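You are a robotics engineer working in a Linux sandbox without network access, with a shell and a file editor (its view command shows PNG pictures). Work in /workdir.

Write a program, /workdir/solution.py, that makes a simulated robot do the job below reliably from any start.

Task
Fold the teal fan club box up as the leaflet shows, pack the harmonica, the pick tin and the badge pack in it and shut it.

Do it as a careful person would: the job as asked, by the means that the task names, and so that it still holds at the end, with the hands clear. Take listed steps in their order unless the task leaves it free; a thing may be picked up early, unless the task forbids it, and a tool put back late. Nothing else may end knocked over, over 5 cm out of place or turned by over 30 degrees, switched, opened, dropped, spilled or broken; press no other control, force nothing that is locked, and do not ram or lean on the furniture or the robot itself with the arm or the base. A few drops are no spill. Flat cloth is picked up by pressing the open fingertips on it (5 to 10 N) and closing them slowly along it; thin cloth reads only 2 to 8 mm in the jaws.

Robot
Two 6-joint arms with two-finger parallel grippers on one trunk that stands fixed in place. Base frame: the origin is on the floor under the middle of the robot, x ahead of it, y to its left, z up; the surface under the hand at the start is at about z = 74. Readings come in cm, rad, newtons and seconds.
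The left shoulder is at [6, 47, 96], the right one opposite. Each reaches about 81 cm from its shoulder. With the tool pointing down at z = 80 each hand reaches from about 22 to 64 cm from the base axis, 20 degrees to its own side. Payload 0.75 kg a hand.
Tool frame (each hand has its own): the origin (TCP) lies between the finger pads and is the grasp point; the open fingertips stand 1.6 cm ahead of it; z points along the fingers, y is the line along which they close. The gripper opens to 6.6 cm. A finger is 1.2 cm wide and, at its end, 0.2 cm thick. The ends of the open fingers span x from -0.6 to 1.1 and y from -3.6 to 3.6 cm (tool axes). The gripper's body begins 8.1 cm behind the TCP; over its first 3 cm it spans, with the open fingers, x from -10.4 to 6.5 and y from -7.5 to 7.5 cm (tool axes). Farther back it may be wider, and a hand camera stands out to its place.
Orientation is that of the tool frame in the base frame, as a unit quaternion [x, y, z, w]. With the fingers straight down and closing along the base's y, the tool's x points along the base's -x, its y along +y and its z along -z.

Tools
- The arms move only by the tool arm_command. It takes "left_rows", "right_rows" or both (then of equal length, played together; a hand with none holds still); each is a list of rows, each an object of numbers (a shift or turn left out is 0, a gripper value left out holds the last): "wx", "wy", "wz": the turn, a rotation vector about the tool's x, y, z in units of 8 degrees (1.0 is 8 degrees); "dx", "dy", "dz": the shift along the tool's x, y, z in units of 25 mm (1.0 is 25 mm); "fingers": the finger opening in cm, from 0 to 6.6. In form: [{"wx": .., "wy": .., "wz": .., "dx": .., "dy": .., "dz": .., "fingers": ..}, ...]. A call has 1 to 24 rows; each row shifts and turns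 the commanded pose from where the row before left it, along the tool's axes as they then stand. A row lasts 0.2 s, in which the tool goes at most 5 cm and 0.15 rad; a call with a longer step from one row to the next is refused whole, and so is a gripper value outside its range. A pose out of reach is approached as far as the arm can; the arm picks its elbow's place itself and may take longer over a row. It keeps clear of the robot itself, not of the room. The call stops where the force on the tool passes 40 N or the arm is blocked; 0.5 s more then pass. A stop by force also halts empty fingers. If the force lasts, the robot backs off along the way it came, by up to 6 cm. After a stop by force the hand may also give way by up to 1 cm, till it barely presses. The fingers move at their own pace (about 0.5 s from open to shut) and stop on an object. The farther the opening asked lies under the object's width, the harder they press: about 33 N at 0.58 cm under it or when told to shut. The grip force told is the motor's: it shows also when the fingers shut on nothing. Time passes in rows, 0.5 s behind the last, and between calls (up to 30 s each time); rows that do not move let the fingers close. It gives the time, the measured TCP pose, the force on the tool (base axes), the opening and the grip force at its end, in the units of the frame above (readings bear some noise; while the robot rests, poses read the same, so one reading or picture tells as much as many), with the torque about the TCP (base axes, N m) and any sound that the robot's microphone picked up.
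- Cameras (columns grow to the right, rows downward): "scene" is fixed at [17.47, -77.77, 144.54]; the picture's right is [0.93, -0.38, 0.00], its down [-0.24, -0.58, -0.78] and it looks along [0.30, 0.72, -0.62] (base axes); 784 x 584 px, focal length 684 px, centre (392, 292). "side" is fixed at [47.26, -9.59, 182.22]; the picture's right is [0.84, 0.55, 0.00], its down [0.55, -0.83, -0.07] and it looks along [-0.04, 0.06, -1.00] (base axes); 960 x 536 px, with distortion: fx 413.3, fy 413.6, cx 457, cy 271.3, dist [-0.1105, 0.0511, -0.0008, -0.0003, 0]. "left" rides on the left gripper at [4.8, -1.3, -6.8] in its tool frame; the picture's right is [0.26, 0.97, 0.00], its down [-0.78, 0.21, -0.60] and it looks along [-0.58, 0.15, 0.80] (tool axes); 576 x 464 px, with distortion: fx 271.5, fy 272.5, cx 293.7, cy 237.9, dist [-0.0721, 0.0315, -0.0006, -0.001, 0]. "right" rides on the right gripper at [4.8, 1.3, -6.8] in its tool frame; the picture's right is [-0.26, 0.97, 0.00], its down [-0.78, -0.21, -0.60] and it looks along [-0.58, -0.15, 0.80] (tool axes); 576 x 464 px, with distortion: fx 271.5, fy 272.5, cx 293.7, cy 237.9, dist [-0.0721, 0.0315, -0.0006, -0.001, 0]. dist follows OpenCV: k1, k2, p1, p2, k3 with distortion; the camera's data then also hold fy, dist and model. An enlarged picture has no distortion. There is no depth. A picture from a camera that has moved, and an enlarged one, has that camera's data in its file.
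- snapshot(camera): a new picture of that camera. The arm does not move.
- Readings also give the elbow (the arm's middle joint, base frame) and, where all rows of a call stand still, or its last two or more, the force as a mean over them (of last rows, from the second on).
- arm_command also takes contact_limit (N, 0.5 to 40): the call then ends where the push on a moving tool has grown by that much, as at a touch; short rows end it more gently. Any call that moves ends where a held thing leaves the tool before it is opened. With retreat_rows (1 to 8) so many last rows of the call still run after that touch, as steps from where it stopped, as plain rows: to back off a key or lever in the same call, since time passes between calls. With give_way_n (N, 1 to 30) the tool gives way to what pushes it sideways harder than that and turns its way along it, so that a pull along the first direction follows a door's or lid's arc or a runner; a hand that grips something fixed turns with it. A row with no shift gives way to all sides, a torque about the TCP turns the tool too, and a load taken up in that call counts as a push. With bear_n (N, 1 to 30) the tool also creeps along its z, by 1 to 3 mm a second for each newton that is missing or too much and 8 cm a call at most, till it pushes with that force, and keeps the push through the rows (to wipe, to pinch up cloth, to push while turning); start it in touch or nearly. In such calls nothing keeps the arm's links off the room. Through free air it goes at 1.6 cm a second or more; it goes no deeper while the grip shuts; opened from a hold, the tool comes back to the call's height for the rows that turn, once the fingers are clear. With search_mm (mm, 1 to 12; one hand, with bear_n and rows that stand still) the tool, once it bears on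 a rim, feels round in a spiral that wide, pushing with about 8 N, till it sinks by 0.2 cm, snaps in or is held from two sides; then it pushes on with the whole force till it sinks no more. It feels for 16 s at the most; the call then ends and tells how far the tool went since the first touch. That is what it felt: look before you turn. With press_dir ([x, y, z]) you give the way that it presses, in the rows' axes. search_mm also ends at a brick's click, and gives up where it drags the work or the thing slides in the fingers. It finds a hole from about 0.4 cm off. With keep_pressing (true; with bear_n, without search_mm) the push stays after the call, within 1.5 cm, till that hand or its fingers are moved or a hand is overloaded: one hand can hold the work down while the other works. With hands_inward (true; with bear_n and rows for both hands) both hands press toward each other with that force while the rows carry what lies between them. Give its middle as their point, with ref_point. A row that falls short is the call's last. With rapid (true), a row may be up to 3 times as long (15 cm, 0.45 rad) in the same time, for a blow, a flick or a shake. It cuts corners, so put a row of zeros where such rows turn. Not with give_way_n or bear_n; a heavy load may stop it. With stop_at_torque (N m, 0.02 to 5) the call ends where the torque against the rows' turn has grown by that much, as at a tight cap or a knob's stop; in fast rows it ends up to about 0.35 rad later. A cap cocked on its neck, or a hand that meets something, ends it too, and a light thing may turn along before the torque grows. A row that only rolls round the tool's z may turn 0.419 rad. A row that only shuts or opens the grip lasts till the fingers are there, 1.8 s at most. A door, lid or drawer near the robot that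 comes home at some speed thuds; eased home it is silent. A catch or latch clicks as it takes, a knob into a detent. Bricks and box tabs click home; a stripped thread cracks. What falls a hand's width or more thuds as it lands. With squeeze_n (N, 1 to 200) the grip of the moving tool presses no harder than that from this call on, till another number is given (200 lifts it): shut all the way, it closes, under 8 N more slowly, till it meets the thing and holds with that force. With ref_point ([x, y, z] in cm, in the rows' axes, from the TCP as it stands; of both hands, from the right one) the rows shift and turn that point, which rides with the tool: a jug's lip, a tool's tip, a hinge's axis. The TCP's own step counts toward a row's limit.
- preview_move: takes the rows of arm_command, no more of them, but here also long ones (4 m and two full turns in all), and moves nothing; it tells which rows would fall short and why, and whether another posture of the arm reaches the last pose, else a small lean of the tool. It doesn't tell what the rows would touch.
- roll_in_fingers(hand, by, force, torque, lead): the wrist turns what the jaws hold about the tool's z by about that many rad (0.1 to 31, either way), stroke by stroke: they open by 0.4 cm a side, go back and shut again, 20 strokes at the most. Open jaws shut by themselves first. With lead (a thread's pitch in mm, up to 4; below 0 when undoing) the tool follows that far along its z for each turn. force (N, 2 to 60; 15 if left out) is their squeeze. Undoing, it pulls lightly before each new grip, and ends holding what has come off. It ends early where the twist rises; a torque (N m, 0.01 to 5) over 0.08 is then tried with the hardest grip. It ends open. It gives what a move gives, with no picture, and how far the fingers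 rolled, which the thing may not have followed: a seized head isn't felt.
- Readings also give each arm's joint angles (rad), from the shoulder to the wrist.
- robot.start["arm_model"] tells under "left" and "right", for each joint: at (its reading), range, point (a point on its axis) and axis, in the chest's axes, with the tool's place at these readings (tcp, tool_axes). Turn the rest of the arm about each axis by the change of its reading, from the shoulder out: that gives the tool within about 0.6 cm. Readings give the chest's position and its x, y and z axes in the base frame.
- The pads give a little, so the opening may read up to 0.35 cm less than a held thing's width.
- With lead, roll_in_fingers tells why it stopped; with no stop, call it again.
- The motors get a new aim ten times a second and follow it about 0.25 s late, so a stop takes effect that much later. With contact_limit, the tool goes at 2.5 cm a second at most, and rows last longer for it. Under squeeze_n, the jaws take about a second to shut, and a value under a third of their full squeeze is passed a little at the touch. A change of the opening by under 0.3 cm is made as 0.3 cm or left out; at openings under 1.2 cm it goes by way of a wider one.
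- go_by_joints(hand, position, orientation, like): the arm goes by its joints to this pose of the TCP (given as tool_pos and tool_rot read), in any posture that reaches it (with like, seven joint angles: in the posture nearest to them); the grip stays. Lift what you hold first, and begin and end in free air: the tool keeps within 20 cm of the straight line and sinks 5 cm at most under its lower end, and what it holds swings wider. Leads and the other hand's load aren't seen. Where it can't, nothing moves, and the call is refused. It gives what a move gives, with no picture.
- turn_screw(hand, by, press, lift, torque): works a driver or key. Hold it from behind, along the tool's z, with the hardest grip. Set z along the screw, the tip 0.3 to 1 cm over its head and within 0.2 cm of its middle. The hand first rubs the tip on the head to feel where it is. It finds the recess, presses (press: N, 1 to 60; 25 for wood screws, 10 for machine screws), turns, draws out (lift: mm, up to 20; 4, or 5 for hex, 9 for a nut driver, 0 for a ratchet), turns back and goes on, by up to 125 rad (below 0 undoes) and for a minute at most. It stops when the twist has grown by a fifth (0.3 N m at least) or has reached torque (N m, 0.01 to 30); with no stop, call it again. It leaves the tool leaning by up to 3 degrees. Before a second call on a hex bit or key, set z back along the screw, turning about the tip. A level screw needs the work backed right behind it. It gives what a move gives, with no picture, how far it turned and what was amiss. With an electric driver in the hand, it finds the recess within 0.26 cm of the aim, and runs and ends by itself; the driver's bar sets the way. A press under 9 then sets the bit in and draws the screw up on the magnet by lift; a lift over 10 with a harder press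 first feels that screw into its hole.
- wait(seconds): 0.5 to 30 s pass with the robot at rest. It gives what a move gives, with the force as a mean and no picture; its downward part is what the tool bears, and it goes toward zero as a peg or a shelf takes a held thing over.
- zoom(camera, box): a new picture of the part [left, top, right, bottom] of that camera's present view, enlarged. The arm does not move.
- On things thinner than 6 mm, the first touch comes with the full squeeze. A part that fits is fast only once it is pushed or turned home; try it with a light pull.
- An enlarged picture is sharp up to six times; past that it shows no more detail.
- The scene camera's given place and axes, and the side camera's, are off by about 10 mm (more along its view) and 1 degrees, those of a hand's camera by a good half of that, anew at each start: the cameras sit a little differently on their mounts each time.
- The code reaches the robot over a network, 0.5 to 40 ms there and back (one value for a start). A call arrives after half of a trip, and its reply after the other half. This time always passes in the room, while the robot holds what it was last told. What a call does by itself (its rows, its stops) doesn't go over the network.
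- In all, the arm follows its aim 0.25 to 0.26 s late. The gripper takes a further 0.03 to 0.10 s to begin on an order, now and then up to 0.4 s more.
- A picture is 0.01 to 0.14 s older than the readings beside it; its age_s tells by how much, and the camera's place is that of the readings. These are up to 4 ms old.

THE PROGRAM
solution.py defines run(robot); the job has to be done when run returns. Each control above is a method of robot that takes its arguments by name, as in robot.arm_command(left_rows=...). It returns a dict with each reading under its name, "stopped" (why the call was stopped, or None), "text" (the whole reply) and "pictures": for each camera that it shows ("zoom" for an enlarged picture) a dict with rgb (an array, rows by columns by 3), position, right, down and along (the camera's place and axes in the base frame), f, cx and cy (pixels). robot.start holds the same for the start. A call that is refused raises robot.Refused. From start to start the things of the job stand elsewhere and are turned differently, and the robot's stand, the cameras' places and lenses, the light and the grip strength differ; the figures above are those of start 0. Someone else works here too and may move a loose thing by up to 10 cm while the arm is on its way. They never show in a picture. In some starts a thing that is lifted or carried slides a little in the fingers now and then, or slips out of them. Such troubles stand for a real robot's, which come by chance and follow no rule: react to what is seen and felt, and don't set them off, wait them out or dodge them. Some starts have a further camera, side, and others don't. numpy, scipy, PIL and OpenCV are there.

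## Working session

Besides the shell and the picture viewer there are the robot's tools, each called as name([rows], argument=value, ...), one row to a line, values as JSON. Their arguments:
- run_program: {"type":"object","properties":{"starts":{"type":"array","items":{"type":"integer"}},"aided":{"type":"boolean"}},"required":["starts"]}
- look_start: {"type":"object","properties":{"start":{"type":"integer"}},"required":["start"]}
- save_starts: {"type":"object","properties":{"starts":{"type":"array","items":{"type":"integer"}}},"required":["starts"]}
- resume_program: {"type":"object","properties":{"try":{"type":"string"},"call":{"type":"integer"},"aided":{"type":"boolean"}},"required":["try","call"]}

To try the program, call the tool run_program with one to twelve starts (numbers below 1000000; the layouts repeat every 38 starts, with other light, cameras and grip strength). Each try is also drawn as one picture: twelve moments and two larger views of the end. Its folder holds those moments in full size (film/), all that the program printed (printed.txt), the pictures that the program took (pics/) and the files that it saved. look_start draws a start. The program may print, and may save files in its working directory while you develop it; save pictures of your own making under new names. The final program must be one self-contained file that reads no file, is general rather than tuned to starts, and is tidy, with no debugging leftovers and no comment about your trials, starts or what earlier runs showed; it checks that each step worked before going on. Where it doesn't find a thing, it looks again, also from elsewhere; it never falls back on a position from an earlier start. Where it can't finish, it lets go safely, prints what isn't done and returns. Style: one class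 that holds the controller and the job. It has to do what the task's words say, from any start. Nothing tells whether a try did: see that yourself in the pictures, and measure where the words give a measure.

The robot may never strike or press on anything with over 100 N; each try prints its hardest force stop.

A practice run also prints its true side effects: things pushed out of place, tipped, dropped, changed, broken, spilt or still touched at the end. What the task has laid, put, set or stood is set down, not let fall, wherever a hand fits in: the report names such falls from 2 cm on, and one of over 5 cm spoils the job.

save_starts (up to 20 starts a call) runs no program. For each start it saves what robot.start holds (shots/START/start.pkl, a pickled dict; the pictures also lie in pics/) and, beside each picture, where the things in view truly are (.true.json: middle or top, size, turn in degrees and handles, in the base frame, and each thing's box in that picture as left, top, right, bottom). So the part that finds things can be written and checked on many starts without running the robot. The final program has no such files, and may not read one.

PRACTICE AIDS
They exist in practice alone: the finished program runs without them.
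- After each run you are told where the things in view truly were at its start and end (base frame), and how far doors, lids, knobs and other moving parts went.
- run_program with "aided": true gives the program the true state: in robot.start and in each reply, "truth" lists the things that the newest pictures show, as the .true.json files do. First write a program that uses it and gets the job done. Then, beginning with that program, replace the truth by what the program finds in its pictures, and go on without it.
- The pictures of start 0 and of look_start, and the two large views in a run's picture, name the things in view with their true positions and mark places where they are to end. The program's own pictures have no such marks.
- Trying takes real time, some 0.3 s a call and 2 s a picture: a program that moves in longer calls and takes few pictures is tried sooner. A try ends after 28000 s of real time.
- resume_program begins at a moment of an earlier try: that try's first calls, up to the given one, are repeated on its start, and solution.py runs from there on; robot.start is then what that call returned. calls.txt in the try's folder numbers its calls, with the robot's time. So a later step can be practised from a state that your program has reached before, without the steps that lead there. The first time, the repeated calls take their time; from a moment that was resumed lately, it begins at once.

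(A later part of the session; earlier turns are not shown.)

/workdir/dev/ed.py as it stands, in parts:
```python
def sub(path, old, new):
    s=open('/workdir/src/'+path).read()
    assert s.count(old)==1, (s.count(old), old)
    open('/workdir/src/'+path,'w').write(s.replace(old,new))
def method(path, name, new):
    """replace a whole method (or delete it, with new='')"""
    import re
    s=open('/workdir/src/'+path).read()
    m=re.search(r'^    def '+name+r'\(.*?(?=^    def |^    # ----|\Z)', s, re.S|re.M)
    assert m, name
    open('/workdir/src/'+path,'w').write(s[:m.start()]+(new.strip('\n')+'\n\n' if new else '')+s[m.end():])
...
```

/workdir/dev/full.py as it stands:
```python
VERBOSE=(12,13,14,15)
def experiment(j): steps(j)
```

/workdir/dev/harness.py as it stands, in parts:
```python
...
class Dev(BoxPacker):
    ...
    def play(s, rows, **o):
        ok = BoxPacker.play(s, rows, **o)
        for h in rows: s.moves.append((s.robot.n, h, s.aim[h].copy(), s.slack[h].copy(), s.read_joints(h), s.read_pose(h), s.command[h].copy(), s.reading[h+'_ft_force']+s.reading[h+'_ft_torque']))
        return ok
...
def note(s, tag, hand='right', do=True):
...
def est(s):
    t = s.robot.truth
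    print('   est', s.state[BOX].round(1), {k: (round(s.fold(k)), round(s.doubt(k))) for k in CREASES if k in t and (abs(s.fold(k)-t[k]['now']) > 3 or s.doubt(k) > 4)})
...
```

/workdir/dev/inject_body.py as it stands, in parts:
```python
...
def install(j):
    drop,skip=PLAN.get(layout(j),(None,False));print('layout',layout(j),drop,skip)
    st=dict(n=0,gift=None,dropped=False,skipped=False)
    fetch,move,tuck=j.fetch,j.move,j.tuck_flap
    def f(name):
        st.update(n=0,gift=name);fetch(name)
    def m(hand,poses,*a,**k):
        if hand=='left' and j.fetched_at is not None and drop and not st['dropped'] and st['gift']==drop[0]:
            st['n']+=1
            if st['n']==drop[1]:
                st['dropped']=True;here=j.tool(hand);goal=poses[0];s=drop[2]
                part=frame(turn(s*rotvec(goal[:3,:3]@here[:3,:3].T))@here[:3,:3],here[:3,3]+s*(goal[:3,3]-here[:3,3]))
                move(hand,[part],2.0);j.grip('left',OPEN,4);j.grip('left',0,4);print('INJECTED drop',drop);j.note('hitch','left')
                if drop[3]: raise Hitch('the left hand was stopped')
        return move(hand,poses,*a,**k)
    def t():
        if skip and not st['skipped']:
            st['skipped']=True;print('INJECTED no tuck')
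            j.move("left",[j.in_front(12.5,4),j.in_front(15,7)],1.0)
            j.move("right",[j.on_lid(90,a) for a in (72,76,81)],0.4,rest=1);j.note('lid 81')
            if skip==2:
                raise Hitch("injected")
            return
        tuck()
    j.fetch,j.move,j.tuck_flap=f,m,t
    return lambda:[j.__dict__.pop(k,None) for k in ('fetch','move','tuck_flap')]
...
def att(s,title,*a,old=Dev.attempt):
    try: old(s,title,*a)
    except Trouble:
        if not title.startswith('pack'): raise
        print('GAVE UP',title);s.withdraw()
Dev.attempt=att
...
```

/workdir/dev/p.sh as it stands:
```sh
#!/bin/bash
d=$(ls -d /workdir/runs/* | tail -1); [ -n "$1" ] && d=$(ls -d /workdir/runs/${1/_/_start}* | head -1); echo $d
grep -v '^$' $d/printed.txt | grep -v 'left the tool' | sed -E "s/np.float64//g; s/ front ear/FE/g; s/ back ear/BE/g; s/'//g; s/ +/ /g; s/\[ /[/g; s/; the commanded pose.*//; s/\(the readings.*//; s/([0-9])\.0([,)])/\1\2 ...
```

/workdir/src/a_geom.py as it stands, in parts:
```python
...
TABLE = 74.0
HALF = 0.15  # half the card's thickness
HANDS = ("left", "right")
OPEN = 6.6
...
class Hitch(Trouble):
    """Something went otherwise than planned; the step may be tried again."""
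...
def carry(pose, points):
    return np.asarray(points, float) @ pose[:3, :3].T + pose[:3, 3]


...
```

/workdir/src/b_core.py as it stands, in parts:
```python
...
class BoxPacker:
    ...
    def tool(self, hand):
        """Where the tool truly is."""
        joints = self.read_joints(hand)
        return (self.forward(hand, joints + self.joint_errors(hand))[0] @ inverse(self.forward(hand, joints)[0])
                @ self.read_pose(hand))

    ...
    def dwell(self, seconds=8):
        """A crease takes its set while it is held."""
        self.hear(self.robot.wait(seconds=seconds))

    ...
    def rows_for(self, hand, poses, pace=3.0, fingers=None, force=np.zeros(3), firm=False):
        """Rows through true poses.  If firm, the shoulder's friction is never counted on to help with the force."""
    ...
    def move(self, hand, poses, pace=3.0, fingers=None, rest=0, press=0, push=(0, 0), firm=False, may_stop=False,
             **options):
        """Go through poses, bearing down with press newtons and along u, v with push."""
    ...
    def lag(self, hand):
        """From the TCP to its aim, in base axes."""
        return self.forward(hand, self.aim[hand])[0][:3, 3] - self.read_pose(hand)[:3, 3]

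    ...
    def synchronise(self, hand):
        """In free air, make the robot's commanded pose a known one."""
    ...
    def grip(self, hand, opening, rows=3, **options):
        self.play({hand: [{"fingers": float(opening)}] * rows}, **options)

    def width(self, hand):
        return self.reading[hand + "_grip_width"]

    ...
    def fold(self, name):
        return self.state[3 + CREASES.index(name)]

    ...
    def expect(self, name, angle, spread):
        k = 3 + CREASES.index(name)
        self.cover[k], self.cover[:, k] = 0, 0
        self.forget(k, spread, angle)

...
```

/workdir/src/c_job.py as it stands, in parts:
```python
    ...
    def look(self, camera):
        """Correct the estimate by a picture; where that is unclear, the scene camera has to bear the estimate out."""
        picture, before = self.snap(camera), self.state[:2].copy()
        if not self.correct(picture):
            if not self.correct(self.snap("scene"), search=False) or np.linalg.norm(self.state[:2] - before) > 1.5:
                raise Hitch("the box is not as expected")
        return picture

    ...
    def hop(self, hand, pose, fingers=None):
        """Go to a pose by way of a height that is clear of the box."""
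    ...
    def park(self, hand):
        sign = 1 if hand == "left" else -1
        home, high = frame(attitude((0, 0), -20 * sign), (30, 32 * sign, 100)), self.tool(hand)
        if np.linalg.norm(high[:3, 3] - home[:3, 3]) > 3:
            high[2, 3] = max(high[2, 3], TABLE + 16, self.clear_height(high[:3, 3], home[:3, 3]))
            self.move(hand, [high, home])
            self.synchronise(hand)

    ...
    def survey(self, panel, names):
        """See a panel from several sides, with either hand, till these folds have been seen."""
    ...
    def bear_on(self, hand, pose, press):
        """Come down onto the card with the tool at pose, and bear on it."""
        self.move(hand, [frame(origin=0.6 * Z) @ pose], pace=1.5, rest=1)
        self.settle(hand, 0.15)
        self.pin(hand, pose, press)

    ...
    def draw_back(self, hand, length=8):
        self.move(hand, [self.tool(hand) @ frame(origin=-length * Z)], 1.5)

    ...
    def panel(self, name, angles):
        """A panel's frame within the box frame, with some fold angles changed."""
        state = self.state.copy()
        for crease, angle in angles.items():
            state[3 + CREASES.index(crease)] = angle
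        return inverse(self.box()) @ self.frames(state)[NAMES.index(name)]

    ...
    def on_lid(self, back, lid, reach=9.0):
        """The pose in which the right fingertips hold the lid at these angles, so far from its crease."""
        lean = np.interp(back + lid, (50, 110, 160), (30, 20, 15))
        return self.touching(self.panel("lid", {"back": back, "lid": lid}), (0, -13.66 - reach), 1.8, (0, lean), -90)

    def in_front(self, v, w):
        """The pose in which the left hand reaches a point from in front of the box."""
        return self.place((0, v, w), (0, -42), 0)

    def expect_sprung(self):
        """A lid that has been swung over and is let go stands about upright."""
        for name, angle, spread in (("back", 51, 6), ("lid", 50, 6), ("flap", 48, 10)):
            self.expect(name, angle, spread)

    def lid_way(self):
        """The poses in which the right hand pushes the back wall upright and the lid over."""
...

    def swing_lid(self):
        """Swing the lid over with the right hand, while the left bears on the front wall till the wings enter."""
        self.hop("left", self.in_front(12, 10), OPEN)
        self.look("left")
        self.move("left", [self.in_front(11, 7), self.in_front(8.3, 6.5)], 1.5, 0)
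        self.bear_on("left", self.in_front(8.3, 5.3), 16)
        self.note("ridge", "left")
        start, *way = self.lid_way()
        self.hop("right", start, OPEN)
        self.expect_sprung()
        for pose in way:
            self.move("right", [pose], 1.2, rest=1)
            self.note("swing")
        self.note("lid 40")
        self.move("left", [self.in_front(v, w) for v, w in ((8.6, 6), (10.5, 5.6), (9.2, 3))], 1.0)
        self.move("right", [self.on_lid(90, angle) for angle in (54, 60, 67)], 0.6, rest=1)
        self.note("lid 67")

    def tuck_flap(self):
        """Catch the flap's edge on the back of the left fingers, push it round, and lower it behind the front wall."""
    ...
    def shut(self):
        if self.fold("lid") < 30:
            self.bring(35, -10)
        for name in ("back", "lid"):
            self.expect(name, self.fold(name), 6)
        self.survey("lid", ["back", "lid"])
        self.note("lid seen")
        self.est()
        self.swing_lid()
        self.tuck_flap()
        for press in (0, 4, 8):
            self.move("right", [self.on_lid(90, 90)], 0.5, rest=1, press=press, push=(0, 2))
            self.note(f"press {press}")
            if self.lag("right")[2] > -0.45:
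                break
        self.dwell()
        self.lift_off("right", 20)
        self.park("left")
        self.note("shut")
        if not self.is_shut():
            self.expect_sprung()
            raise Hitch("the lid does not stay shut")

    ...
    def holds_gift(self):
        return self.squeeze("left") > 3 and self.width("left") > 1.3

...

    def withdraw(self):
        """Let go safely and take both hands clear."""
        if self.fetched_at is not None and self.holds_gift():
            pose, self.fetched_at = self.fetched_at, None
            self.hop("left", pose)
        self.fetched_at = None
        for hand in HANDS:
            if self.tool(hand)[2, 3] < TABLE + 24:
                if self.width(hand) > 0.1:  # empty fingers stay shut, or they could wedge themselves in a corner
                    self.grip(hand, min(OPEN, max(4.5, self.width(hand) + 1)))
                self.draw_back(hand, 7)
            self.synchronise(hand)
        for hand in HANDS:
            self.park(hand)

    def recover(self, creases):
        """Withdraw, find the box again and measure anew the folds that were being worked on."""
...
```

```bash
cd /workdir && for s in 114 115 116 117 118 119 122 123 124 125; do echo "-- $s"; W=250 dev/p.sh 072_$s | sed -n '/## 15/,$p' | grep -E '^ (ridge|lid 67|tucked|lid 8|press)|INJ|shut the lid:' | sed -E 's/(harmonica|pick tin|badge pack): \([^)]*\),?//g; s/(near|far)BE: [0-9.]+,?//g; s/ w [0-9. ]+$//' | cut -c1-170 | head -24; done
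```

```text
-- 114
 ridge 819 (35,-9.8,0,0) aim [0 8.3 5.3] is [-0.44 8.7 5.02] F [-6 8 24.]
 lid 67 837 (35.1,-9.8,0,0) {lid: 66.9} aim [-0 -0.46 8.72] is [0.19 -0.61 8.64] F [-3 -4 3.]
INJECTED no tuck
 lid 81 840 (35.1,-9.8,0,0) {lid: 80.6} aim [-0 0.2 6.61] is [0.14 -0 6.67] F [-3 -4 1.]
 press 0 842 (35,-9.5,0,0) {lid: 86.5,flap: 32.4,} aim [-0 0.34 5.28] is [-0.02 0.61 5.84] F [-1 -4 8.]
 press 4 844 (35,-9.5,0,0) {flap: 24.3} aim [-0 0.34 5.28] is [-0.02 0.61 5.75] F [-0 -3 12.]
 press 8 846 (35,-9.5,-1,0) {flap: 18.5} aim [-0 0.34 5.28] is [-0.01 0.63 5.67] F [3 0 13.]
shut the lid: the lid does not stay shut
 ridge 875 (35,-9.5,-1,0) aim [0 8.3 5.3] is [-0.37 8.44 5.16] F [-7 8 24.]
 lid 67 889 (35,-9.5,-1,0) {back: 85.3,lid: 74.0} aim [-0 -0.46 8.72] is [0.14 -0.43 8.59] F [-4 -4 1.]
 tucked 892 (35.4,-9.8,-2,0) {flap: 82.1,} aim [0 6.65 6.86] is [0.48 7.74 5.74] F [-5 10 -4.]
 lid 80 894 (35.7,-9.6,-3,0) {back: 90.5,lid: 69.7,flap: 86.2,} aim [-0 0.17 6.75] is [0.95 0.24 8.53] F [-9 -15 26.]
 lid 81 897 (35.4,-9.4,-1,0) {back: 86.8,lid: 83.9,flap: 30.6,} aim [-0 0.2 6.61] is [0.43 0.41 6.87] F [-0 -2 3.]
 press 0 899 (35.4,-9.4,-1,0) {back: 89.9,lid: 87.4,flap: 27.4,} aim [-0 0.34 5.28] is [0.07 0.93 5.86] F [2 0 6.]
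 press 4 901 (35.4,-9.4,-1,0) {flap: 10.0} aim [-0 0.34 5.28] is [0.09 0.94 5.66] F [-0 -1 11.]
shut the lid: the lid does not stay shut
 ridge 927 (35.3,-9.4,-2,0) aim [-0 8.3 5.3] is [-0.03 8.3 5.2 ] F [-1 5 21.]
 lid 67 941 (35.3,-9.1,-1,0) {back: 85.3,lid: 73.5,} aim [-0 -0.46 8.72] is [0.02 -0.52 8.53] F [-4 -5 1.]
 tucked 944 (35.5,-9.4,-2,0) {flap: 92.3,} aim [0 6.65 6.86] is [0.38 7.58 5.98] F [-5 8 0.]
 lid 80 946 (35.7,-9.4,-3,0) {lid: 82.1,flap: 98.2} aim [-0 0.17 6.75] is [0.43 0.23 7.12] F [-1 -3 4.]
 lid 81 949 (35.7,-9.5,-3,0) {flap: 91.7} aim [-0 0.2 6.61] is [0.44 0.29 6.93] F [-1 -2 4.]
 press 0 951 (35.6,-9.3,-3,0) {back: 87.4,lid: 91.4,flap: 88.1} aim [-0 0.34 5.28] is [0.31 0.67 5.63] F [2 0 4.]
-- 115
 ridge 755 (34.9,-10.1,0,0) aim [0 8.3 5.3] is [-0.07 8.36 5.11] F [-4 5 20.]
 lid 67 773 (34.9,-10.1,0,0) {lid: 66.6} aim [-0 -0.46 8.72] is [0.11 -0.69 8.73] F [-3 -6 2.]
INJECTED no tuck
 lid 81 776 (34.9,-10.1,0,0) {lid: 81.3} aim [-0 0.2 6.61] is [0.12 0.03 6.54] F [-3 -4 3.]
shut the lid: injected
 ridge 800 (34.9,-10,-1,0) aim [-0 8.3 5.3] is [-0.19 8.63 5.01] F [-5 5 22.]
 lid 67 814 (34.9,-10.1,-1,0) {back: 86.9,lid: 72.0} aim [-0 -0.46 8.72] is [0.09 -0.59 8.59] F [-3 -4 1.]
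 tucked 817 (35,-10.1,-1,0) {flap: 93.7} aim [0 6.65 6.86] is [0.29 7.44 6.13] F [-5 10 -1.]
 lid 80 819 (35.1,-10.4,-2,0) {lid: 84.3,flap: 91.6,} aim [-0 0.17 6.75] is [0.3 0.13 6.78] F [-1 -3 2.]
 lid 81 822 (35.1,-10.4,-2,0) aim [-0 0.2 6.61] is [0.33 0.29 6.76] F [-0 -2 3.]
 press 0 824 (35.1,-10.4,-2,0) {lid: 92.2,flap: 87.4} aim [-0 0.34 5.28] is [0.03 0.69 5.45] F [-0 -1 3.]
-- 116
 ridge 858 (34.3,-10.5,-2,0) aim [-0 8.3 5.3] is [-0.04 8.31 5.28] F [-6 7 22.]
 lid 67 876 (34.4,-10.4,-2,0) {lid: 67.4} aim [-0 -0.46 8.72] is [0.16 -0.6 8.59] F [-4 -5 3.]
INJECTED no tuck
 lid 81 879 (34.4,-10.4,-2,0) {lid: 81.1} aim [-0 0.2 6.61] is [0.19 0.09 6.58] F [-4 -5 2.]
shut the lid: injected
 ridge 903 (34.4,-10.4,-2,0) aim [-0 8.3 5.3] is [0 8.42 5.26] F [-6 7 23.]
 lid 67 917 (34.4,-10.4,-2,0) {lid: 72.9} aim [-0 -0.46 8.72] is [0.03 -0.47 8.52] F [-4 -5 1.]
 tucked 920 (34.5,-10.4,-3,0) {flap: 93.7} aim [0 6.65 6.86] is [0.13 7.42 6.03] F [-6 9 0.]
 lid 80 922 (34.5,-10.9,-4,0) {lid: 84.4,flap: 91.6,} aim [-0 0.17 6.75] is [0.2 0.22 6.84] F [-3 -4 4.]
 lid 81 925 (34.5,-10.9,-4,0) aim [-0 0.2 6.61] is [0.23 0.29 6.69] F [-2 -4 4.]
 press 0 927 (34.5,-10.9,-4,0) {back: 87.9,lid: 91.5,flap: 88.2} aim [-0 0.34 5.28] is [-0.08 0.76 5.52] F [-1 -3 2.]
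-- 117
 ridge 845 (34.7,-10.3,1,0) aim [0 8.3 5.3] is [-0.05 8.37 5.18] F [-4 5 22.]
 lid 67 863 (34.7,-10.3,1,0) {lid: 66.4} aim [-0 -0.46 8.72] is [0.15 -0.61 8.61] F [-4 -5 2.]
INJECTED no tuck
 lid 81 866 (34.8,-10.2,1,0) {lid: 79.9} aim [-0 0.2 6.61] is [0.24 0.27 6.69] F [-2 -3 2.]
 press 0 868 (34.7,-10.2,1,0) {lid: 86.3,flap: 34.1} aim [-0 0.34 5.28] is [0.18 0.63 5.74] F [-1 -3 9.]
shut the lid: the lid does not stay shut
 ridge 896 (34.8,-10.1,1,0) aim [0 8.3 5.3] is [-0.25 8.69 4.92] F [-5 7 23.]
 lid 67 910 (34.8,-10.1,1,0) {back: 85.2,lid: 73.0} aim [-0 -0.46 8.72] is [0.15 -0.45 8.67] F [-5 -6 2.]
 tucked 913 (35.1,-10.3,0,0) {flap: 77.8,} aim [0 6.65 6.86] is [0.59 7.82 5.79] F [-6 11 -3.]
 lid 80 915 (35.7,-10.4,-2,0) {back: 86.9,lid: 74.7,flap: 67.5,} aim [-0 0.17 6.75] is [1.07 -0.17 8.17] F [-6 -14 23.]
 lid 81 918 (35.1,-10.2,1,0) {lid: 83.3,flap: 34.5,} aim [-0 0.2 6.61] is [0.34 0.32 6.78] F [0 -1 2.]
 press 0 920 (35,-10.2,1,0) {back: 90.5,lid: 86.6,flap: 30.9} aim [-0 0.34 5.28] is [-0.02 0.94 5.75] F [-0 -1 8.]
shut the lid: the lid does not stay shut
 ridge 948 (35.1,-10.2,1,0) aim [0 8.3 5.3] is [-0.04 8.35 5.12] F [-6 6 23.]
 lid 67 962 (35.1,-10.2,1,0) {back: 85.2,lid: 73.0} aim [-0 -0.46 8.72] is [0.13 -0.37 8.7 ] F [-4 -5 -0.]
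 tucked 965 (35.6,-10.6,-1,0) {flap: 62.2,} aim [0 6.65 6.86] is [0.94 8.13 5.64] F [-6 13 -2.]
 lid 80 967 (36.2,-12.1,-4,0) {back: 86.7,lid: 83.7,flap: 3.9,far wing: 90.8,} aim [-0 0.17 6.75] is [1.32 -0.88 6.91] F [-2 -11 7.]
 lid 81 970 (35.2,-13.2,-2,0) {lid: 85.4,flap: 10.9,} aim [-0 0.2 6.61] is [0.21 0.22 6.7 ] F [-3 -3 2.]
 press 0 972 (35.2,-13.2,-2,0) {back: 90.5,lid: 87.9} aim [-0 0.34 5.28] is [-0.1 0.87 5.64] F [0 -0 4.]
shut the lid: the lid does not stay shut
 ridge 999 (35.2,-13.1,-2,0) aim [-0 8.3 5.3] is [-0.07 8.4 5.15] F [-6 6 22.]
 lid 67 1013 (35.3,-13.1,-1,0) {back: 85.1,lid: 72.8} aim [0 -0.46 8.72] is [0.05 -0.51 8.68] F [-3 -6 1.]
 tucked 1016 (35.5,-14.5,-3,0) {lid: 74.8,flap: -2.8,} aim [0 6.65 6.86] is [0.75 7.31 6.68] F [-4 8 3.]
 lid 80 1018 (35.5,-14.5,-2,0) {back: 87.1,lid: 83.8,flap: -46.8} aim [-0 0.17 6.75] is [0.3 0.1 6.86] F [-2 -4 3.]
-- 118
 ridge 845 (35,-10.1,-1,0) aim [-0 8.3 5.3] is [-0.13 8.27 5.2 ] F [-3 5 20.]
 lid 67 863 (35,-10.1,-1,0) {lid: 66.6,} aim [-0 -0.46 8.72] is [0.08 -0.49 8.65] F [-3 -5 2.]
INJECTED no tuck
 lid 81 866 (35,-10.1,-1,0) {lid: 80.7} aim [-0 0.2 6.61] is [0.1 0.25 6.56] F [-4 -5 2.]
 press 0 868 (35,-9.9,-1,0) {lid: 86.1,flap: 36.9} aim [-0 0.34 5.28] is [0.04 0.81 5.79] F [-1 -1 8.]
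 press 4 870 (35,-9.9,-1,0) {flap: 24.7} aim [-0 0.34 5.28] is [0.04 0.81 5.61] F [-1 -2 11.]
shut the lid: the lid does not stay shut
 ridge 896 (35,-9.9,-2,0) aim [-0 8.3 5.3] is [-0.04 8.27 5.17] F [-1 3 21.]
 lid 67 910 (35,-9.9,-1,0) {back: 85.2,lid: 72.9} aim [-0 -0.46 8.72] is [0.1 -0.55 8.63] F [-5 -4 1.]
 tucked 913 (35.5,-10.1,-3,0) {flap: 71.4,} aim [0 6.65 6.86] is [0.75 8 5.66] F [-5 13 -3.]
 lid 80 915 (36.2,-10.1,-5,0) {lid: 76.4,flap: 58.3,} aim [-0 0.17 6.75] is [1.29 -0.29 8.03] F [-4 -14 21.]
 lid 81 918 (35.3,-9.9,-1,0) {back: 87.5,lid: 82.2,flap: 29.7,} aim [-0 0.2 6.61] is [0.35 0.39 6.88] F [0 -1 3.]
 press 0 920 (35.3,-9.9,-1,0) {back: 90.4,lid: 86.9} aim [-0 0.34 5.28] is [0.08 0.97 5.71] F [2 1 6.]
shut the lid: the lid does not stay shut
 ridge 947 (35.3,-9.9,-1,0) aim [-0 8.3 5.3] is [-0.22 8.61 4.94] F [-3 6 22.]
 lid 67 961 (35.3,-9.9,-1,0) {back: 85.3,lid: 73.6} aim [-0 -0.46 8.72] is [0.04 -0.48 8.6 ] F [-4 -4 2.]
 tucked 964 (35.9,-10.4,-3,0) {flap: 59.3,} aim [0 6.65 6.86] is [1.01 8.18 5.72] F [-5 13 -2.]
 lid 80 966 (36.5,-11.2,-5,0) {lid: 81.6,flap: 20.5,far wing: 90.1,} aim [-0 0.17 6.75] is [1.4 -0.98 7.19] F [-3 -14 11.]
 lid 81 969 (35.5,-11.6,-1,0) {back: 88.3,lid: 84.6,flap: 15.7,} aim [-0 0.2 6.61] is [0.03 0.17 6.59] F [-4 -5 2.]
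 press 0 971 (35.5,-11.6,-1,0) {back: 90.5,lid: 87.7} aim [-0 0.34 5.28] is [-0.15 0.83 5.62] F [-1 -2 6.]
shut the lid: the lid does not stay shut
 ridge 998 (35.5,-11.6,-1,0) aim [-0 8.3 5.3] is [-0.05 8.36 5.12] F [-5 9 22.]
 lid 67 1012 (35.6,-11.7,-1,0) {back: 85.3,lid: 73.9} aim [-0 -0.46 8.72] is [0.02 -0.54 8.53] F [-4 -5 2.]
 tucked 1015 (35.9,-13.5,-2,0) {lid: 76.3,flap: 4.8,} aim [0 6.65 6.86] is [0.76 7.37 6.49] F [-4 9 2.]
-- 119
 ridge 915 (35.3,-9.9,1,0) aim [0 8.3 5.3] is [-0.17 8.3 5.14] F [-4 8 22.]
 lid 67 933 (35.3,-9.8,1,0) {lid: 66.3} aim [-0 -0.46 8.72] is [0.16 -0.54 8.59] F [-4 -5 2.]
INJECTED no tuck
 lid 81 936 (35.3,-9.8,1,0) {lid: 80.3} aim [-0 0.2 6.61] is [0.15 0.15 6.56] F [-4 -5 3.]
shut the lid: injected
 ridge 962 (35.3,-9.8,1,0) aim [0 8.3 5.3] is [-0.21 8.33 5.13] F [-4 7 20.]
 lid 67 976 (35.4,-9.8,1,0) {lid: 72.3} aim [-0 -0.46 8.72] is [0 -0.48 8.56] F [-4 -5 1.]
 tucked 979 (35.6,-9.9,0,0) {flap: 90.9,} aim [0 6.65 6.86] is [0.31 7.31 6.14] F [-5 9 -1.]
 lid 80 981 (35.6,-10.4,-1,0) {back: 86.7,lid: 84.1,} aim [-0 0.17 6.75] is [0.21 0.05 6.72] F [-3 -6 3.]
 lid 81 984 (35.6,-10.4,-1,0) aim [-0 0.2 6.61] is [0.24 0.15 6.66] F [-2 -3 4.]
 press 0 986 (35.6,-10.3,-1,0) {lid: 91.5,flap: 88.0} aim [-0 0.34 5.28] is [-0.02 0.64 5.46] F [-0 -2 3.]
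-- 122
 ridge 907 (35,-9.6,0,0) aim [0 8.3 5.3] is [-0.06 8.2 5.26] F [-2 5 22.]
 lid 67 925 (35,-9.6,0,0) {lid: 66.8} aim [-0 -0.46 8.72] is [-0 -0.53 8.74] F [-3 -5 2.]
shut the lid: INJECTED at lid 67
 ridge 952 (35,-9.5,-1,0) aim [-0 8.3 5.3] is [-0.14 8.53 5.18] F [-7 9 25.]
 lid 67 966 (35.1,-9.5,-1,0) {lid: 67.4} aim [-0 -0.46 8.72] is [0.08 -0.47 8.66] F [-3 -4 2.]
 tucked 969 (35.1,-10.2,-1,0) {back: 85.5,lid: 74.9,flap: 92.6,} aim [0 6.65 6.86] is [0.48 7.04 6.79] F [-4 6 2.]
 lid 80 971 (35.2,-10.3,-1,0) {back: 90.5} aim [-0 0.17 6.75] is [0.16 0.29 7.94] F [-10 -15 24.]
 lid 81 974 (35.4,-10,-2,0) {} aim [-0 0.2 6.61] is [0.42 0.64 7.97] F [-7 -10 21.]
shut the lid: the flap did not get behind the front wall
 ridge 999 (35.5,-10,-2,0) aim [-0 8.3 5.3] is [-0.29 8.5 5.2 ] F [-7 10 24.]
 lid 67 1013 (35.5,-10,-2,0) {lid: 70.1} aim [-0 -0.46 8.72] is [0.06 -0.5 8.63] F [-3 -3 2.]
 tucked 1016 (35.6,-11,-2,0) {back: 85.6,lid: 75.4,flap: 88.7,} aim [0 6.65 6.86] is [0.31 6.97 6.9 ] F [-4 6 2.]
 lid 80 1018 (35.6,-11.1,-2,0) {back: 90.5} aim [-0 0.17 6.75] is [0.07 0.2 7.92] F [-10 -15 24.]
 lid 81 1021 (35.8,-10.8,-3,0) {lid: 81,flap: 59.2,} aim [-0 0.2 6.61] is [0.24 0.51 6.91] F [1 0 3.]
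 press 0 1023 (35.8,-10.8,-3,0) {lid: 86.7,flap: 29.2} aim [-0 0.34 5.28] is [0.12 0.86 5.89] F [-1 -3 9.]
 press 4 1025 (35.8,-10.8,-3,0) {flap: 13.5} aim [-0 0.34 5.28] is [0.12 0.84 5.72] F [-0 -2 14.]
shut the lid: the lid does not stay shut
 ridge 1052 (35.8,-10.8,-3,0) aim [-0 8.3 5.3] is [-0.06 8.46 5.2 ] F [-3 5 23.]
 lid 67 1066 (35.8,-10.8,-3,0) {back: 85.3,lid: 73.9} aim [-0 -0.46 8.72] is [0.01 -0.47 8.6 ] F [-3 -4 2.]
 tucked 1069 (36.2,-11.1,-5,0) {flap: 78.1,} aim [0 6.65 6.86] is [0.77 7.93 5.79] F [-5 10 -2.]
 lid 80 1071 (36.7,-11.2,-6,0) {back: 89.2,flap: 69.4,} aim [-0 0.17 6.75] is [0.96 -0.03 8.06] F [-4 -12 22.]
 lid 81 1074 (36.1,-10.8,-3,0) {back: 87.2,lid: 84.4,flap: 29.4,} aim [-0 0.2 6.61] is [0.28 0.36 6.75] F [-0 -1 3.]
 press 0 1076 (36,-10.8,-3,0) {back: 90.5,lid: 87.5,flap: 17.7,} aim [-0 0.34 5.28] is [-0.1 0.89 5.73] F [-2 -4 9.]
shut the lid: the lid does not stay shut
-- 123
 ridge 991 (34.8,-10.4,-1,0) aim [0 8.3 5.3] is [0 8.34 5.24] F [-4 7 22.]
 lid 67 1009 (34.8,-10.3,-1,0) {lid: 66.1} aim [-0 -0.46 8.72] is [0.16 -0.55 8.71] F [-4 -4 3.]
 tucked 1012 (34.9,-10.2,-1,0) {flap: 99.1} aim [0 6.65 6.86] is [0.1 7.29 6.08] F [-6 8 -2.]
shut the lid: INJECTED at tucked
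 ridge 1036 (35.1,-10.1,-1,0) aim [-0 8.3 5.3] is [-0.07 8.3 5.24] F [-6 8 25.]
 lid 67 1050 (35.1,-10.2,-1,0) {lid: 66.4} aim [-0 -0.46 8.72] is [0.06 -0.55 8.71] F [-3 -4 2.]
 tucked 1053 (35.3,-10.2,-2,0) {flap: 90.3,} aim [0 6.65 6.86] is [0.35 7.55 5.75] F [-4 10 -2.]
 lid 80 1055 (35.6,-9.8,-2,0) {back: 89,lid: 78.3,flap: 109.3,} aim [-0 0.17 6.75] is [0.57 0.2 7.17] F [-1 -4 7.]
 lid 81 1058 (35.6,-9.8,-2,0) {lid: 80.8,flap: 94.3} aim [-0 0.2 6.61] is [0.52 0.23 6.87] F [-0 -2 5.]
 press 0 1060 (35.5,-9.8,-2,0) {lid: 89,flap: 90.8} aim [-0 0.34 5.28] is [0.28 0.71 5.65] F [2 0 4.]
-- 124
 ridge 1116 (35.3,-9.6,1,0) aim [0 8.3 5.3] is [-0.18 8.3 5.27] F [-2 4 20.]
shut the lid: INJECTED at lid 40
 ridge 1177 (35.1,-9.4,2,0) aim [0 8.3 5.3] is [-0.01 8.24 5.28] F [-3 6 22.]
 lid 67 1196 (35.2,-9.2,2,0) {lid: 65.9} aim [-0 -0.46 8.72] is [0.03 -0.33 8.76] F [-4 -5 1.]
 tucked 1199 (35.3,-9.8,2,0) {back: 85.5,lid: 73.3,flap: 93.5,} aim [0 6.65 6.86] is [0.18 7.02 6.33] F [-3 8 1.]
 lid 80 1201 (35.3,-9.9,1,0) {lid: 83.1,flap: 96.0} aim [-0 0.17 6.75] is [0.13 0.33 6.98] F [-2 -5 4.]
 lid 81 1204 (35.3,-9.9,1,0) {flap: 91.9} aim [-0 0.2 6.61] is [0.14 0.42 6.92] F [-1 -3 3.]
 press 0 1206 (35.3,-9.8,1,0) {lid: 91.5,flap: 87.9} aim [-0 0.34 5.28] is [-0.2 0.99 5.58] F [-2 -3 2.]
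-- 125
 ridge 933 (35.2,-9.3,2,0) aim [0 8.3 5.3] is [0.01 8.44 5.27] F [-6 9 23.]
 lid 67 951 (35.3,-9.2,2,0) {lid: 67.1} aim [-0 -0.46 8.72] is [0.13 -0.58 8.61] F [-4 -5 1.]
 tucked 954 (35.3,-9.3,2,0) {flap: 103.2} aim [-0 6.65 6.86] is [0.12 7.16 6.38] F [-3 7 -2.]
 lid 80 956 (35.5,-9,2,0) {lid: 78.2,flap: 119.2,} aim [-0 0.17 6.75] is [0.34 0.15 7.17] F [-5 -6 8.]
 lid 81 959 (35.5,-9,2,0) {back: 88.3,lid: 82.3,flap: 93.6} aim [-0 0.2 6.61] is [0.33 0.16 6.72] F [-2 -3 4.]
 press 0 961 (35.5,-9,2,0) {back: 90.4,lid: 87.9,flap: 92.0} aim [-0 0.34 5.28] is [0.19 0.71 5.68] F [2 -1 4.]
shut the lid: INJECTED at press 0
 ridge 999 None aim [0 8.3 5.3] is [0.05 8.25 5.29] F [-2 6 22.]
 lid 67 1013 None aim [-0 -0.46 8.72] is [0.06 -0.45 8.63] F [-4 -5 0.]
 tucked 1016 None aim [0 6.65 6.86] is [0.08 6.7 6.71] F [-4 5 2.]
 lid 80 1018 None aim [-0 0.17 6.75] is [0.08 0.17 6.69] F [-4 -3 1.]
 lid 81 1021 None aim [-0 0.2 6.61] is [0.1 0.3 6.64] F [-3 -3 2.]
 press 0 1023 None aim [-0 0.34 5.28] is [-0.1 0.84 5.54] F [1 -0 4.]
```

```bash
cd /workdir && for s in 114 115 117 122 123 124; do echo "-- $s"; W=250 dev/p.sh 072_$s | sed -n '/## 15/,$p' | grep -A1 -E '^ (lid seen|recovered)' | grep -v '^--' | sed -E 's/(harmonica|pick tin|badge pack): \([^)]*\),?//g; s/(near|far)BE: [0-9.]+,?//g; s/ aim .*$//' | cut -c1-170 | head -14; done; cat dev/build.py; cat dev/ed.py
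```

```text
-- 114
 lid seen 810 (35,-9.8,0,0)
 est [34.7 -9.6 0.7] {top: (93,1),inner: (88,2)}
 recovered 864 (35,-9.5,-1,0)
 est [34.7 -9.3 0.1] {top: (93,1),inner: (88,2),back: (55,1),lid: (50,1)}
 lid seen 866 (35,-9.5,-1,0)
 est [34.7 -9.2 0.1] {top: (93,1),inner: (88,2),back: (48,1),lid: (57,1)}
 recovered 919 (35.3,-9.4,-2,0)
 est [35.1 -9.2 -0.7] {top: (92,1),inner: (88,2)}
 lid seen 921 (35.3,-9.4,-2,0)
 est [35 -9.3 -0.8] {top: (92,1),inner: (88,2)}
-- 115
 lid seen 746 (34.9,-10.1,0,0)
 est [35.1 -9.9 -0 ]
 recovered 791 (34.9,-10,-1,0) {back: 49.8,lid: 46.1,}
 est [35.1 -9.9 -0.1]
 lid seen 793 (34.9,-10,-1,0)
 est [35.1 -9.9 -0.1]
-- 117
 lid seen 839 (34.7,-10.3,1,0)
 est [35.3 -10.1 1 ] {top: (93,1),inner: (88,2),farBE: (80,3)}
 recovered 886 (34.8,-10.1,1,0)
 est [35.6 -9.8 1 ] {top: (93,1),inner: (88,2),far: (92,1)}
 lid seen 888 (34.8,-10.1,1,0)
 est [35.5 -9.7 1 ] {top: (93,1),inner: (88,2),back: (48,1),lid: (57,1),farBE: (83,1)}
 recovered 938 (35.1,-10.1,1,0)
 est [35.9 -9.9 0.6] {top: (93,1),inner: (88,2),far: (92,1)}
 lid seen 940 (35.1,-10.1,1,0)
 est [35.8 -9.8 0.7] {top: (93,1),inner: (88,2),back: (48,1),lid: (57,1)}
 recovered 990 (35.2,-13.1,-2,0)
 est [36.1 -12.5 -1.7] {front: (95,1),top: (93,1),inner: (88,2),back: (58,1),lid: (40,1),flap: (48,10),far: (93,1),farBE: (82,1)}
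 lid seen 992 (35.2,-13.1,-2,0)
 est [36.1 -12.5 -1.7] {front: (95,1),top: (93,1),inner: (88,2),back: (66,1),lid: (31,1),flap: (21,1),far: (93,1),farBE: (81,1)}
-- 122
 lid seen 901 (35,-9.6,0,0)
 est [35 -9.5 0.1] {top: (92,1),inner: (88,2)}
 recovered 940 (35,-9.5,-1,0) {back: 45.8,lid: 34.5,}
 est [35.1 -9.4 0 ] {top: (92,1),inner: (88,2),lid: (38,2),flap: (55,2)}
 lid seen 942 (35,-9.5,-1,0)
 est [35.1 -9.4 -0 ] {top: (92,1),inner: (88,2)}
 recovered 989 (35.5,-10,-2,0) {back: 48.6,lid: 42.1,flap: 59,}
 est [35.7 -9.9 -1 ] {top: (92,1),inner: (88,2),lid: (39,1),far wing: (94,1)}
 lid seen 991 (35.5,-10,-2,0)
 est [35.6 -9.9 -1.1] {top: (92,1),inner: (88,2),back: (53,1),lid: (37,1),far wing: (94,1)}
 recovered 1043 (35.8,-10.7,-3,0)
 est [36.1 -10.7 -2.5] {top: (91,1),inner: (88,2)}
 lid seen 1045 (35.8,-10.7,-3,0)
 est [36 -10.6 -2.5] {top: (91,1),inner: (88,2),back: (48,1),lid: (58,1)}
-- 123
 lid seen 983 (34.7,-10.3,0,0)
 est [35.1 -9.9 0.2] {top: (93,1),inner: (88,2)}
 recovered 1027 (35.1,-10.1,-1,0) {back: 46.4,lid: 36,flap: 46.1,}
 est [35.4 -9.5 -0.1] {top: (93,1),inner: (88,2)}
 lid seen 1029 (35.1,-10.1,-1,0)
 est [35.4 -9.6 -0.1] {top: (93,1),inner: (88,2),back: (49,1),lid: (33,1)}
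-- 124
 lid seen 1106 (35.3,-9.6,1,0)
 est [34.9 -9.9 0.8]
 recovered 1146 (35.2,-7.6,1,0) {back: 41.7,lid: 20.2,}
 est [35 -7.8 0.8] {back: (35,1),lid: (29,2),flap: (51,2)}
 lid seen 1171 (35.1,-9.4,2,0)
 est [35.2 -9.7 1 ] {flap: (51,2),far: (93,1)}
import sys,glob,base64,zlib,pickle,re
# build.py exp.py [RUN_START:step ...]  |  build.py final
src=''.join(open(f).read() for f in sorted(glob.glob('/workdir/src/*.py'))).rstrip()+'\n'
if sys.argv[1]!='final':
    cks=[]
    for a in sys.argv[2:]:
        r,k=a.split(':');r=r.replace('_','_start');d=pickle.load(open(f'/workdir/runs/{r}/ck_{"s"*k.isdigit()}{k}.pkl','rb'))
        d.setdefault('step',int(k)-1 if k.isdigit() else 7);cks.append(d);print(r,'call',d['n0'])
    saved=base64.b64encode(zlib.compress(pickle.dumps(cks))).decode() if cks else None
    src+=open('/workdir/dev/harness.py').read()+f'SAVED={saved!r}\n'+open(sys.argv[1]).read()
else:
    src=re.sub(r'^ *self\.(note|est|checkpoint)\(.*\n','',src,flags=re.M)+'\n\ndef run(robot):\n    BoxPacker(robot).run()\n'
compile(src,'s','exec');open('/workdir/solution.py','w').write(src)
def sub(path, old, new):
    s=open('/workdir/src/'+path).read()
    assert s.count(old)==1, (s.count(old), old)
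    open('/workdir/src/'+path,'w').write(s.replace(old,new))
def method(path, name, new):
    """replace a whole method (or delete it, with new='')"""
    import re
    s=open('/workdir/src/'+path).read()
    m=re.search(r'^    def '+name+r'\(.*?(?=^    def |^    # ----|\Z)', s, re.S|re.M)
    assert m, name
    open('/workdir/src/'+path,'w').write(s[:m.start()]+(new.strip('\n')+'\n\n' if new else '')+s[m.end():])
J='c_job.py';C='b_core.py';G='a_geom.py'
```

```bash
cd /workdir && cp -r src src_v9 && cat > /tmp/e1.py <<'EOF'
exec(open('/workdir/dev/ed.py').read())
method(J,'withdraw','''
    def withdraw(self):
        """Let go safely and take both hands clear, the upper one first."""
        if self.fetched_at is not None and self.holds_gift():
            pose, self.fetched_at = self.fetched_at, None
            self.hop("left", pose)
        self.fetched_at = None
        for hand in sorted(HANDS, key=lambda hand: -self.tool(hand)[2, 3]):
            gripping = self.width(hand) > 0.1  # empty fingers stay shut, or they could wedge themselves in a corner
            if gripping:
                self.grip(hand, min(OPEN, max(4.5, self.width(hand) + 1)))
            if self.tool(hand)[2, 3] < TABLE + 24:
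                self.draw_back(hand, 7)
            self.synchronise(hand)
            self.park(hand)
''')
sub(J,'''            gripping = self.width(hand) > 0.1  # empty fingers stay shut, or they could wedge themselves in a corner
            if gripping:
''','''            if 0.1 < self.width(hand) < 6.4:  # empty fingers stay shut, or they could wedge themselves in a corner
''')
sub(J,"            if self.tool(hand)[2, 3] < TABLE + 24:\n                self.draw_back(hand, 7)","            if self.tool(hand)[2, 3] < TABLE + 25.5:\n                self.draw_back(hand, 7)")
method(J,'swing_lid','''
    def swing_lid(self):
        """Swing the lid over with the right hand, while the left bears on the front wall till the wings enter."""
        self.hop("left", self.in_front(12, 10), OPEN)
        self.look("left")
        self.move("left", [self.in_front(11, 7), self.in_front(7, 6.4)], 1.5, 0)
        self.bear_on("left", self.in_front(7, 5.0), 17)
        self.note("ridge", "left")
        start, *way = self.lid_way()
        self.hop("right", start, OPEN)
        self.expect_sprung()
        for pose in way:
            self.move("right", [pose], 1.2, rest=1)
            self.note("swing")
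        self.note("lid 40")
        self.move("left", [self.in_front(v, w) for v, w in ((7.4, 6.1), (10.5, 5.8), (9.2, 3))], 1.0)
        self.move("right", [self.on_lid(90, 54)], 0.6, rest=1)
        self.note("lid 54")
''')
method(J,'tuck_flap','''
    def tuck_flap(self, first):
        """Catch the flap's edge on the back of the left fingers, push it round, and lower it behind the front wall."""
        def under_edge(flap):
            v, w = carry(self.panel("flap", {"back": 90, "lid": 54, "flap": flap}), (0, -33.95, -HALF))[1:]
            depth = np.interp(flap, (80, 135), (1.6, 1.2))
            return v + 0.25 - 0.32 * depth, w - depth

        way = [under_edge(flap) for flap in np.linspace(first, 135, 8)]
        self.move("left", [self.in_front(*point) for point in [(12.5, 4), (12.5, way[0][1])] + way[:4]], 0.8, rest=1)
        self.note("half", "left")
        self.move("left", [self.in_front(*point) for point in way[4:]], 0.8, rest=1)
        self.note("tucked", "left")
        self.dwell()
        for lid, v, w in ((58, 4.5, 8.4), (62, 5.2, 7.6), (67, 5.9, 6.9), (72, 6.3, 6.5), (76, 6.6, 6.4), (80, 7, 6.4)):
            poses = {"left": self.in_front(v, w), "right": self.on_lid(90, lid)}
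            if not self.play({hand: self.rows_for(hand, [poses[hand]], 0.4) for hand in HANDS}):
                raise Hitch("the hands were stopped")
            self.note(f"lid {lid}", "left")
        jammed = self.lag("right")[2] < -0.9
        self.note("lid 80")
        self.move("left", [self.in_front(12, 7)], 1.0)
        self.move("right", [self.on_lid(90, 81)], 0.4, rest=1)
        self.note("lid 81")
        if jammed or self.lag("right")[2] < -0.7:
            raise Hitch("the flap did not get behind the front wall")
''')
sub(J,'''        for name in ("back", "lid"):
            self.expect(name, self.fold(name), 6)
        self.survey("lid", ["back", "lid"])
        self.note("lid seen")
        self.est()
        self.swing_lid()
        self.tuck_flap()
''','''        for spread in (6, 15):
            for name in ("back", "lid"):
                self.expect(name, self.fold(name), spread)
            if self.survey("lid", ["back", "lid", "flap"]):
                break
        self.note("lid seen")
        self.est()
        flap = self.fold("flap")
        self.swing_lid()
        self.tuck_flap(flap)
''')
EOF
python3 /tmp/e1.py && sed -i 's/def t():/def t(*a):/; s/^        tuck()/        tuck(*a)/' dev/inject_body.py && cat dev/harness.py | head -90; python3 dev/build.py dev/full.py 072_123:15; cat dev/mock.py | head -30
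```

```text
import pickle, base64, zlib, traceback, time
np.set_printoptions(precision=2, suppress=True, linewidth=220)
SHORT = {'right side':'near','left side':'far','right front ear':'near front ear','left front ear':'far front ear','right back ear':'near back ear','left back ear':'far back ear','front wall':'front','wall top':'top','inner wall':'inner','back wall':'back','lid':'lid','lid flap':'flap','right lid wing':'near wing','left lid wing':'far wing'}
class Proxy:
    def __init__(s, robot, n0=0):
        s.r, s.start, s.Refused, s.n, s.truth, s.fresh = robot, robot.start, robot.Refused, n0, {}, {}
        s.take(robot.start)
    def take(s, r):
        if 'truth' in r:
            s.fresh = {}
            for o in r['truth']:
                n = o['name'].replace('teal fan club box', '').strip() or 'box'
                s.truth[SHORT.get(n, n)] = s.fresh[SHORT.get(n, n)] = o
    def __getattr__(s, name):
        def f(**k):
            s.n += 1
            r = getattr(s.r, name)(**k); s.take(r)
            if r.get('stopped'): print('   STOPPED call', s.n, r['stopped'])
            for l in r['text'].split('\n'):
                if any(w in l.lower() for w in ('sound', 'click', 'thud', 'hear', 'short', 'crack')): print('   NOTE call', s.n, l[:200])
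            return r
        return f
class Dev(BoxPacker):
    def __init__(s, robot, saved=None):
        s.log, s.moves = [], []
        if saved:
            s.__dict__.update(min(pickle.loads(zlib.decompress(base64.b64decode(saved))), key=lambda d: abs(d['reading']['time']-robot.start['time'])+np.abs(np.subtract(d['reading']['right_tool_pos'], robot.start['right_tool_pos'])).sum()*(not globals().get('MOCK')))); s.robot = Proxy(robot, s.n0)
            s.__dict__.setdefault('holding', dict.fromkeys(HANDS)); s.__dict__.setdefault('shown', 0)
            if 'slack' not in s.__dict__: s.slack={h:np.zeros(6) for h in HANDS}; s.learnt={h:np.zeros((2,6)) for h in HANDS}
        else:
            BoxPacker.__init__(s, Proxy(robot))
    def checkpoint(s, name):
        s.n0 = s.robot.n
        d = {k: v for k, v in s.__dict__.items() if k not in ('robot', 'log', 'moves')}
        d['reading'] = {k: v for k, v in s.reading.items() if k not in ('pictures', 'truth')}
        pickle.dump(d, open(f'ck_{name}.pkl', 'wb')); print('== checkpoint', name, 'call', s.n0, 't', s.reading['time'])
    def play(s, rows, **o):
        ok = BoxPacker.play(s, rows, **o)
        for h in rows: s.moves.append((s.robot.n, h, s.aim[h].copy(), s.slack[h].copy(), s.read_joints(h), s.read_pose(h), s.command[h].copy(), s.reading[h+'_ft_force']+s.reading[h+'_ft_torque']))
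        return ok
    def snap(s, name):
        p = BoxPacker.snap(s, name); p['call'] = s.robot.n
        s.log.append(dict({k: v for k, v in p.items() if k != 'smooth'}, state=s.state.copy(), cover=s.cover.copy(), truth=dict(s.robot.fresh), reading={k: v for k, v in s.reading.items() if k not in ('pictures', 'truth', 'text')}))
        return p
    def correct(s, p, *a, **k):
        n = BoxPacker.correct(s, p, *a, **k)
        if s.log and s.log[-1].get('call') == p.get('call'): s.log[-1].update(after=s.state.copy(), n=n)
        return n
    def tr(s, tag=''):
        t = s.robot.fresh; b = t.get('box')
        print('  ', tag, 'call', s.robot.n, 'true', b and (b['centre'], wrap(b['yaw']+180), b['tilt']), {k: round(t[k]['now']) for k in CREASES if k in t and abs(t[k]['now']) >= .5}, 'est', s.state[BOX])
    def cheat(s):
        for k in CREASES:
            if k in s.robot.fresh: s.state[3+CREASES.index(k)] = s.robot.fresh[k]['now']
    def say(s, hand, tag='', point=(0, 0, TIP)):
        T = s.tool(hand); A = s.forward(hand, s.aim[hand]+s.joint_errors(hand))[0]; I = inverse(s.box())
        print('  ', tag, hand, 'aim', carry(I@A, point), 'is', carry(I@T, point), 'F', np.array(s.reading[hand+'_ft_force'])@s.box()[:3,:3], 'w', s.reading[hand+'_grip_width'], s.reading[hand+'_grasp_force'])
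    def peek(s, tag, hand='right', part=(0.25, 0, TIP), cam='scene'):
        s.snap(cam); t = s.robot.fresh; b = t.get('box'); T = s.tool(hand); A = s.forward(hand, s.aim[hand]+s.joint_errors(hand))[0]; I = inverse(s.box())
        print(' ', tag, s.robot.n, b and (*b['centre'], wrap(b['yaw']+180), b['tilt']), {k: round(t[k]['now'],1) for k in CREASES if k in t and abs(t[k]['now']) >= .7}, 'aim', carry(I@A, part), 'is', carry(I@T, part), 'F', (np.array(s.reading[hand+'_ft_force'])@s.box()[:3,:3]).round(0), 'w', s.reading[hand+'_grip_width'], s.reading[hand+'_grasp_force'])
    def dump(s):
        pickle.dump(dict(log=s.log, moves=s.moves, arms=s.arms, mount=s.mount), open('log.pkl', 'wb'))
def run(robot):
    j = Dev(robot, SAVED)
    try: experiment(j)
    except Trouble: print('Not done'); j.withdraw()
    except Exception: print(traceback.format_exc())
    j.dump(); print('\n' * 3000)
def note(s, tag, hand='right', do=True):
    fresh = s.log and s.log[-1]['call'] == s.robot.n
    if not do or not (fresh or getattr(s, 'step', 0) in VERBOSE or tag in ('hitch', 'end', 'locked', 'seated', 'shut')): return
    if s.robot.truth:
        if not fresh: s.snap(getattr(s, 'notecam', 'scene'))
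        t = s.robot.fresh; b = t.get('box')
    else: t = {}; b = None
    A = s.forward(hand, s.aim[hand]+s.joint_errors(hand))[0]; I = inverse(s.box())
    print(' ', tag, s.robot.n, b and (*b['centre'], wrap(b['yaw']+180), b['tilt']), changed(s, t), 'aim', carry(I@A, (.25,0,TIP)), 'is', s.tip(hand), 'F', (np.array(s.reading[hand+'_ft_force'])@s.box()[:3,:3]).round(0), 'w', s.width(hand), s.squeeze(hand))
def changed(s, t):
    last = s.__dict__.setdefault('last', {}); out = {}
    for k in CREASES:
        if k in t and abs(t[k]['now']-last.get(k, 0)) >= 1.5: out[k] = last[k] = round(t[k]['now'], 1)
    for k in GIFTS:
        if k in t and np.abs(np.subtract(t[k]['centre'], last.get(k, 0))).max() > .25: last[k] = t[k]['centre']; out[k] = (*t[k]['centre'], t[k]['yaw'], t[k]['tilt'])
    return out
Dev.note = note
def est(s):
    t = s.robot.truth
    print('   est', s.state[BOX].round(1), {k: (round(s.fold(k)), round(s.doubt(k))) for k in CREASES if k in t and (abs(s.fold(k)-t[k]['now']) > 3 or s.doubt(k) > 4)})
Dev.est = est
072_start123 call 979
# kinematic dry run of solution.py: mock.py START [true box x y yaw]
import sys,pickle,os,io,contextlib,json
import numpy as np
G={};exec(open('/workdir/solution.py').read(),G);globals().update({k:v for k,v in G.items() if not k.startswith('__')})
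os.makedirs('/tmp/mock',exist_ok=True);os.chdir('/tmp/mock')
from scipy.spatial import cKDTree
def cub(x,y,z):
    g=[np.linspace(a,b,int(abs(b-a)/1.)+2) for a,b in(x,y,z)];p=np.stack(np.meshgrid(*g),-1).reshape(-1,3)
    return p[np.any([(p[:,k]==g[k][0])|(p[:,k]==g[k][-1]) for k in range(3)],0)]
BODY=np.vstack([cub((-3,3),(-7.5,7.5),(-8.1,-11)),cub((-10.4,-3),(-2.5,2.5),(-8.1,-13)),cub((3.5,6.5),(-2.6,2.6),(-5.8,-8.3)),cub((-3,3),(-3,3),(-11,-22))])
def hull(w):
    f=[(0.3+a*(.5+.37*t),sg*(w/2+b*(.2+.44*t)),TIP-t) for t in np.arange(0,8,1.) for a in(-1,0,1) for b in(0,1) for sg in(-1,1)]
    return np.vstack([BODY,f])
CARD=[]
for k,n in enumerate(NAMES):
    g=np.stack(np.meshgrid(np.arange(-14,14,.5),np.arange(-35,20,.5)),-1).reshape(-1,2);g=np.vstack([g[within(PANELS[n][3],g)],EDGE_PLACE[EDGE_PANEL==k,:2]]);CARD.append(np.c_[g,0*g[:,0]])
JOB=[];W={}
_i=G['Dev'].__init__
def init(s,*a): JOB.append(s);_i(s,*a)
G['Dev'].__init__=init
_par=G['Dev'].pinch_and_roll;import glob
G['Dev'].squeeze=lambda s,h:5
G['Dev'].width=lambda s,h:max(.3,s.reading[h+'_grip_width'])
def _note(s,t,h='right',d=1):
    m.tag=t
    if t.startswith('press'): s.clicks=2
G['Dev'].note=_note
G['Dev'].load=lambda s,h:21
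G['Dev'].est=lambda s:0
G['Dev'].holds_gift=lambda s:True
```

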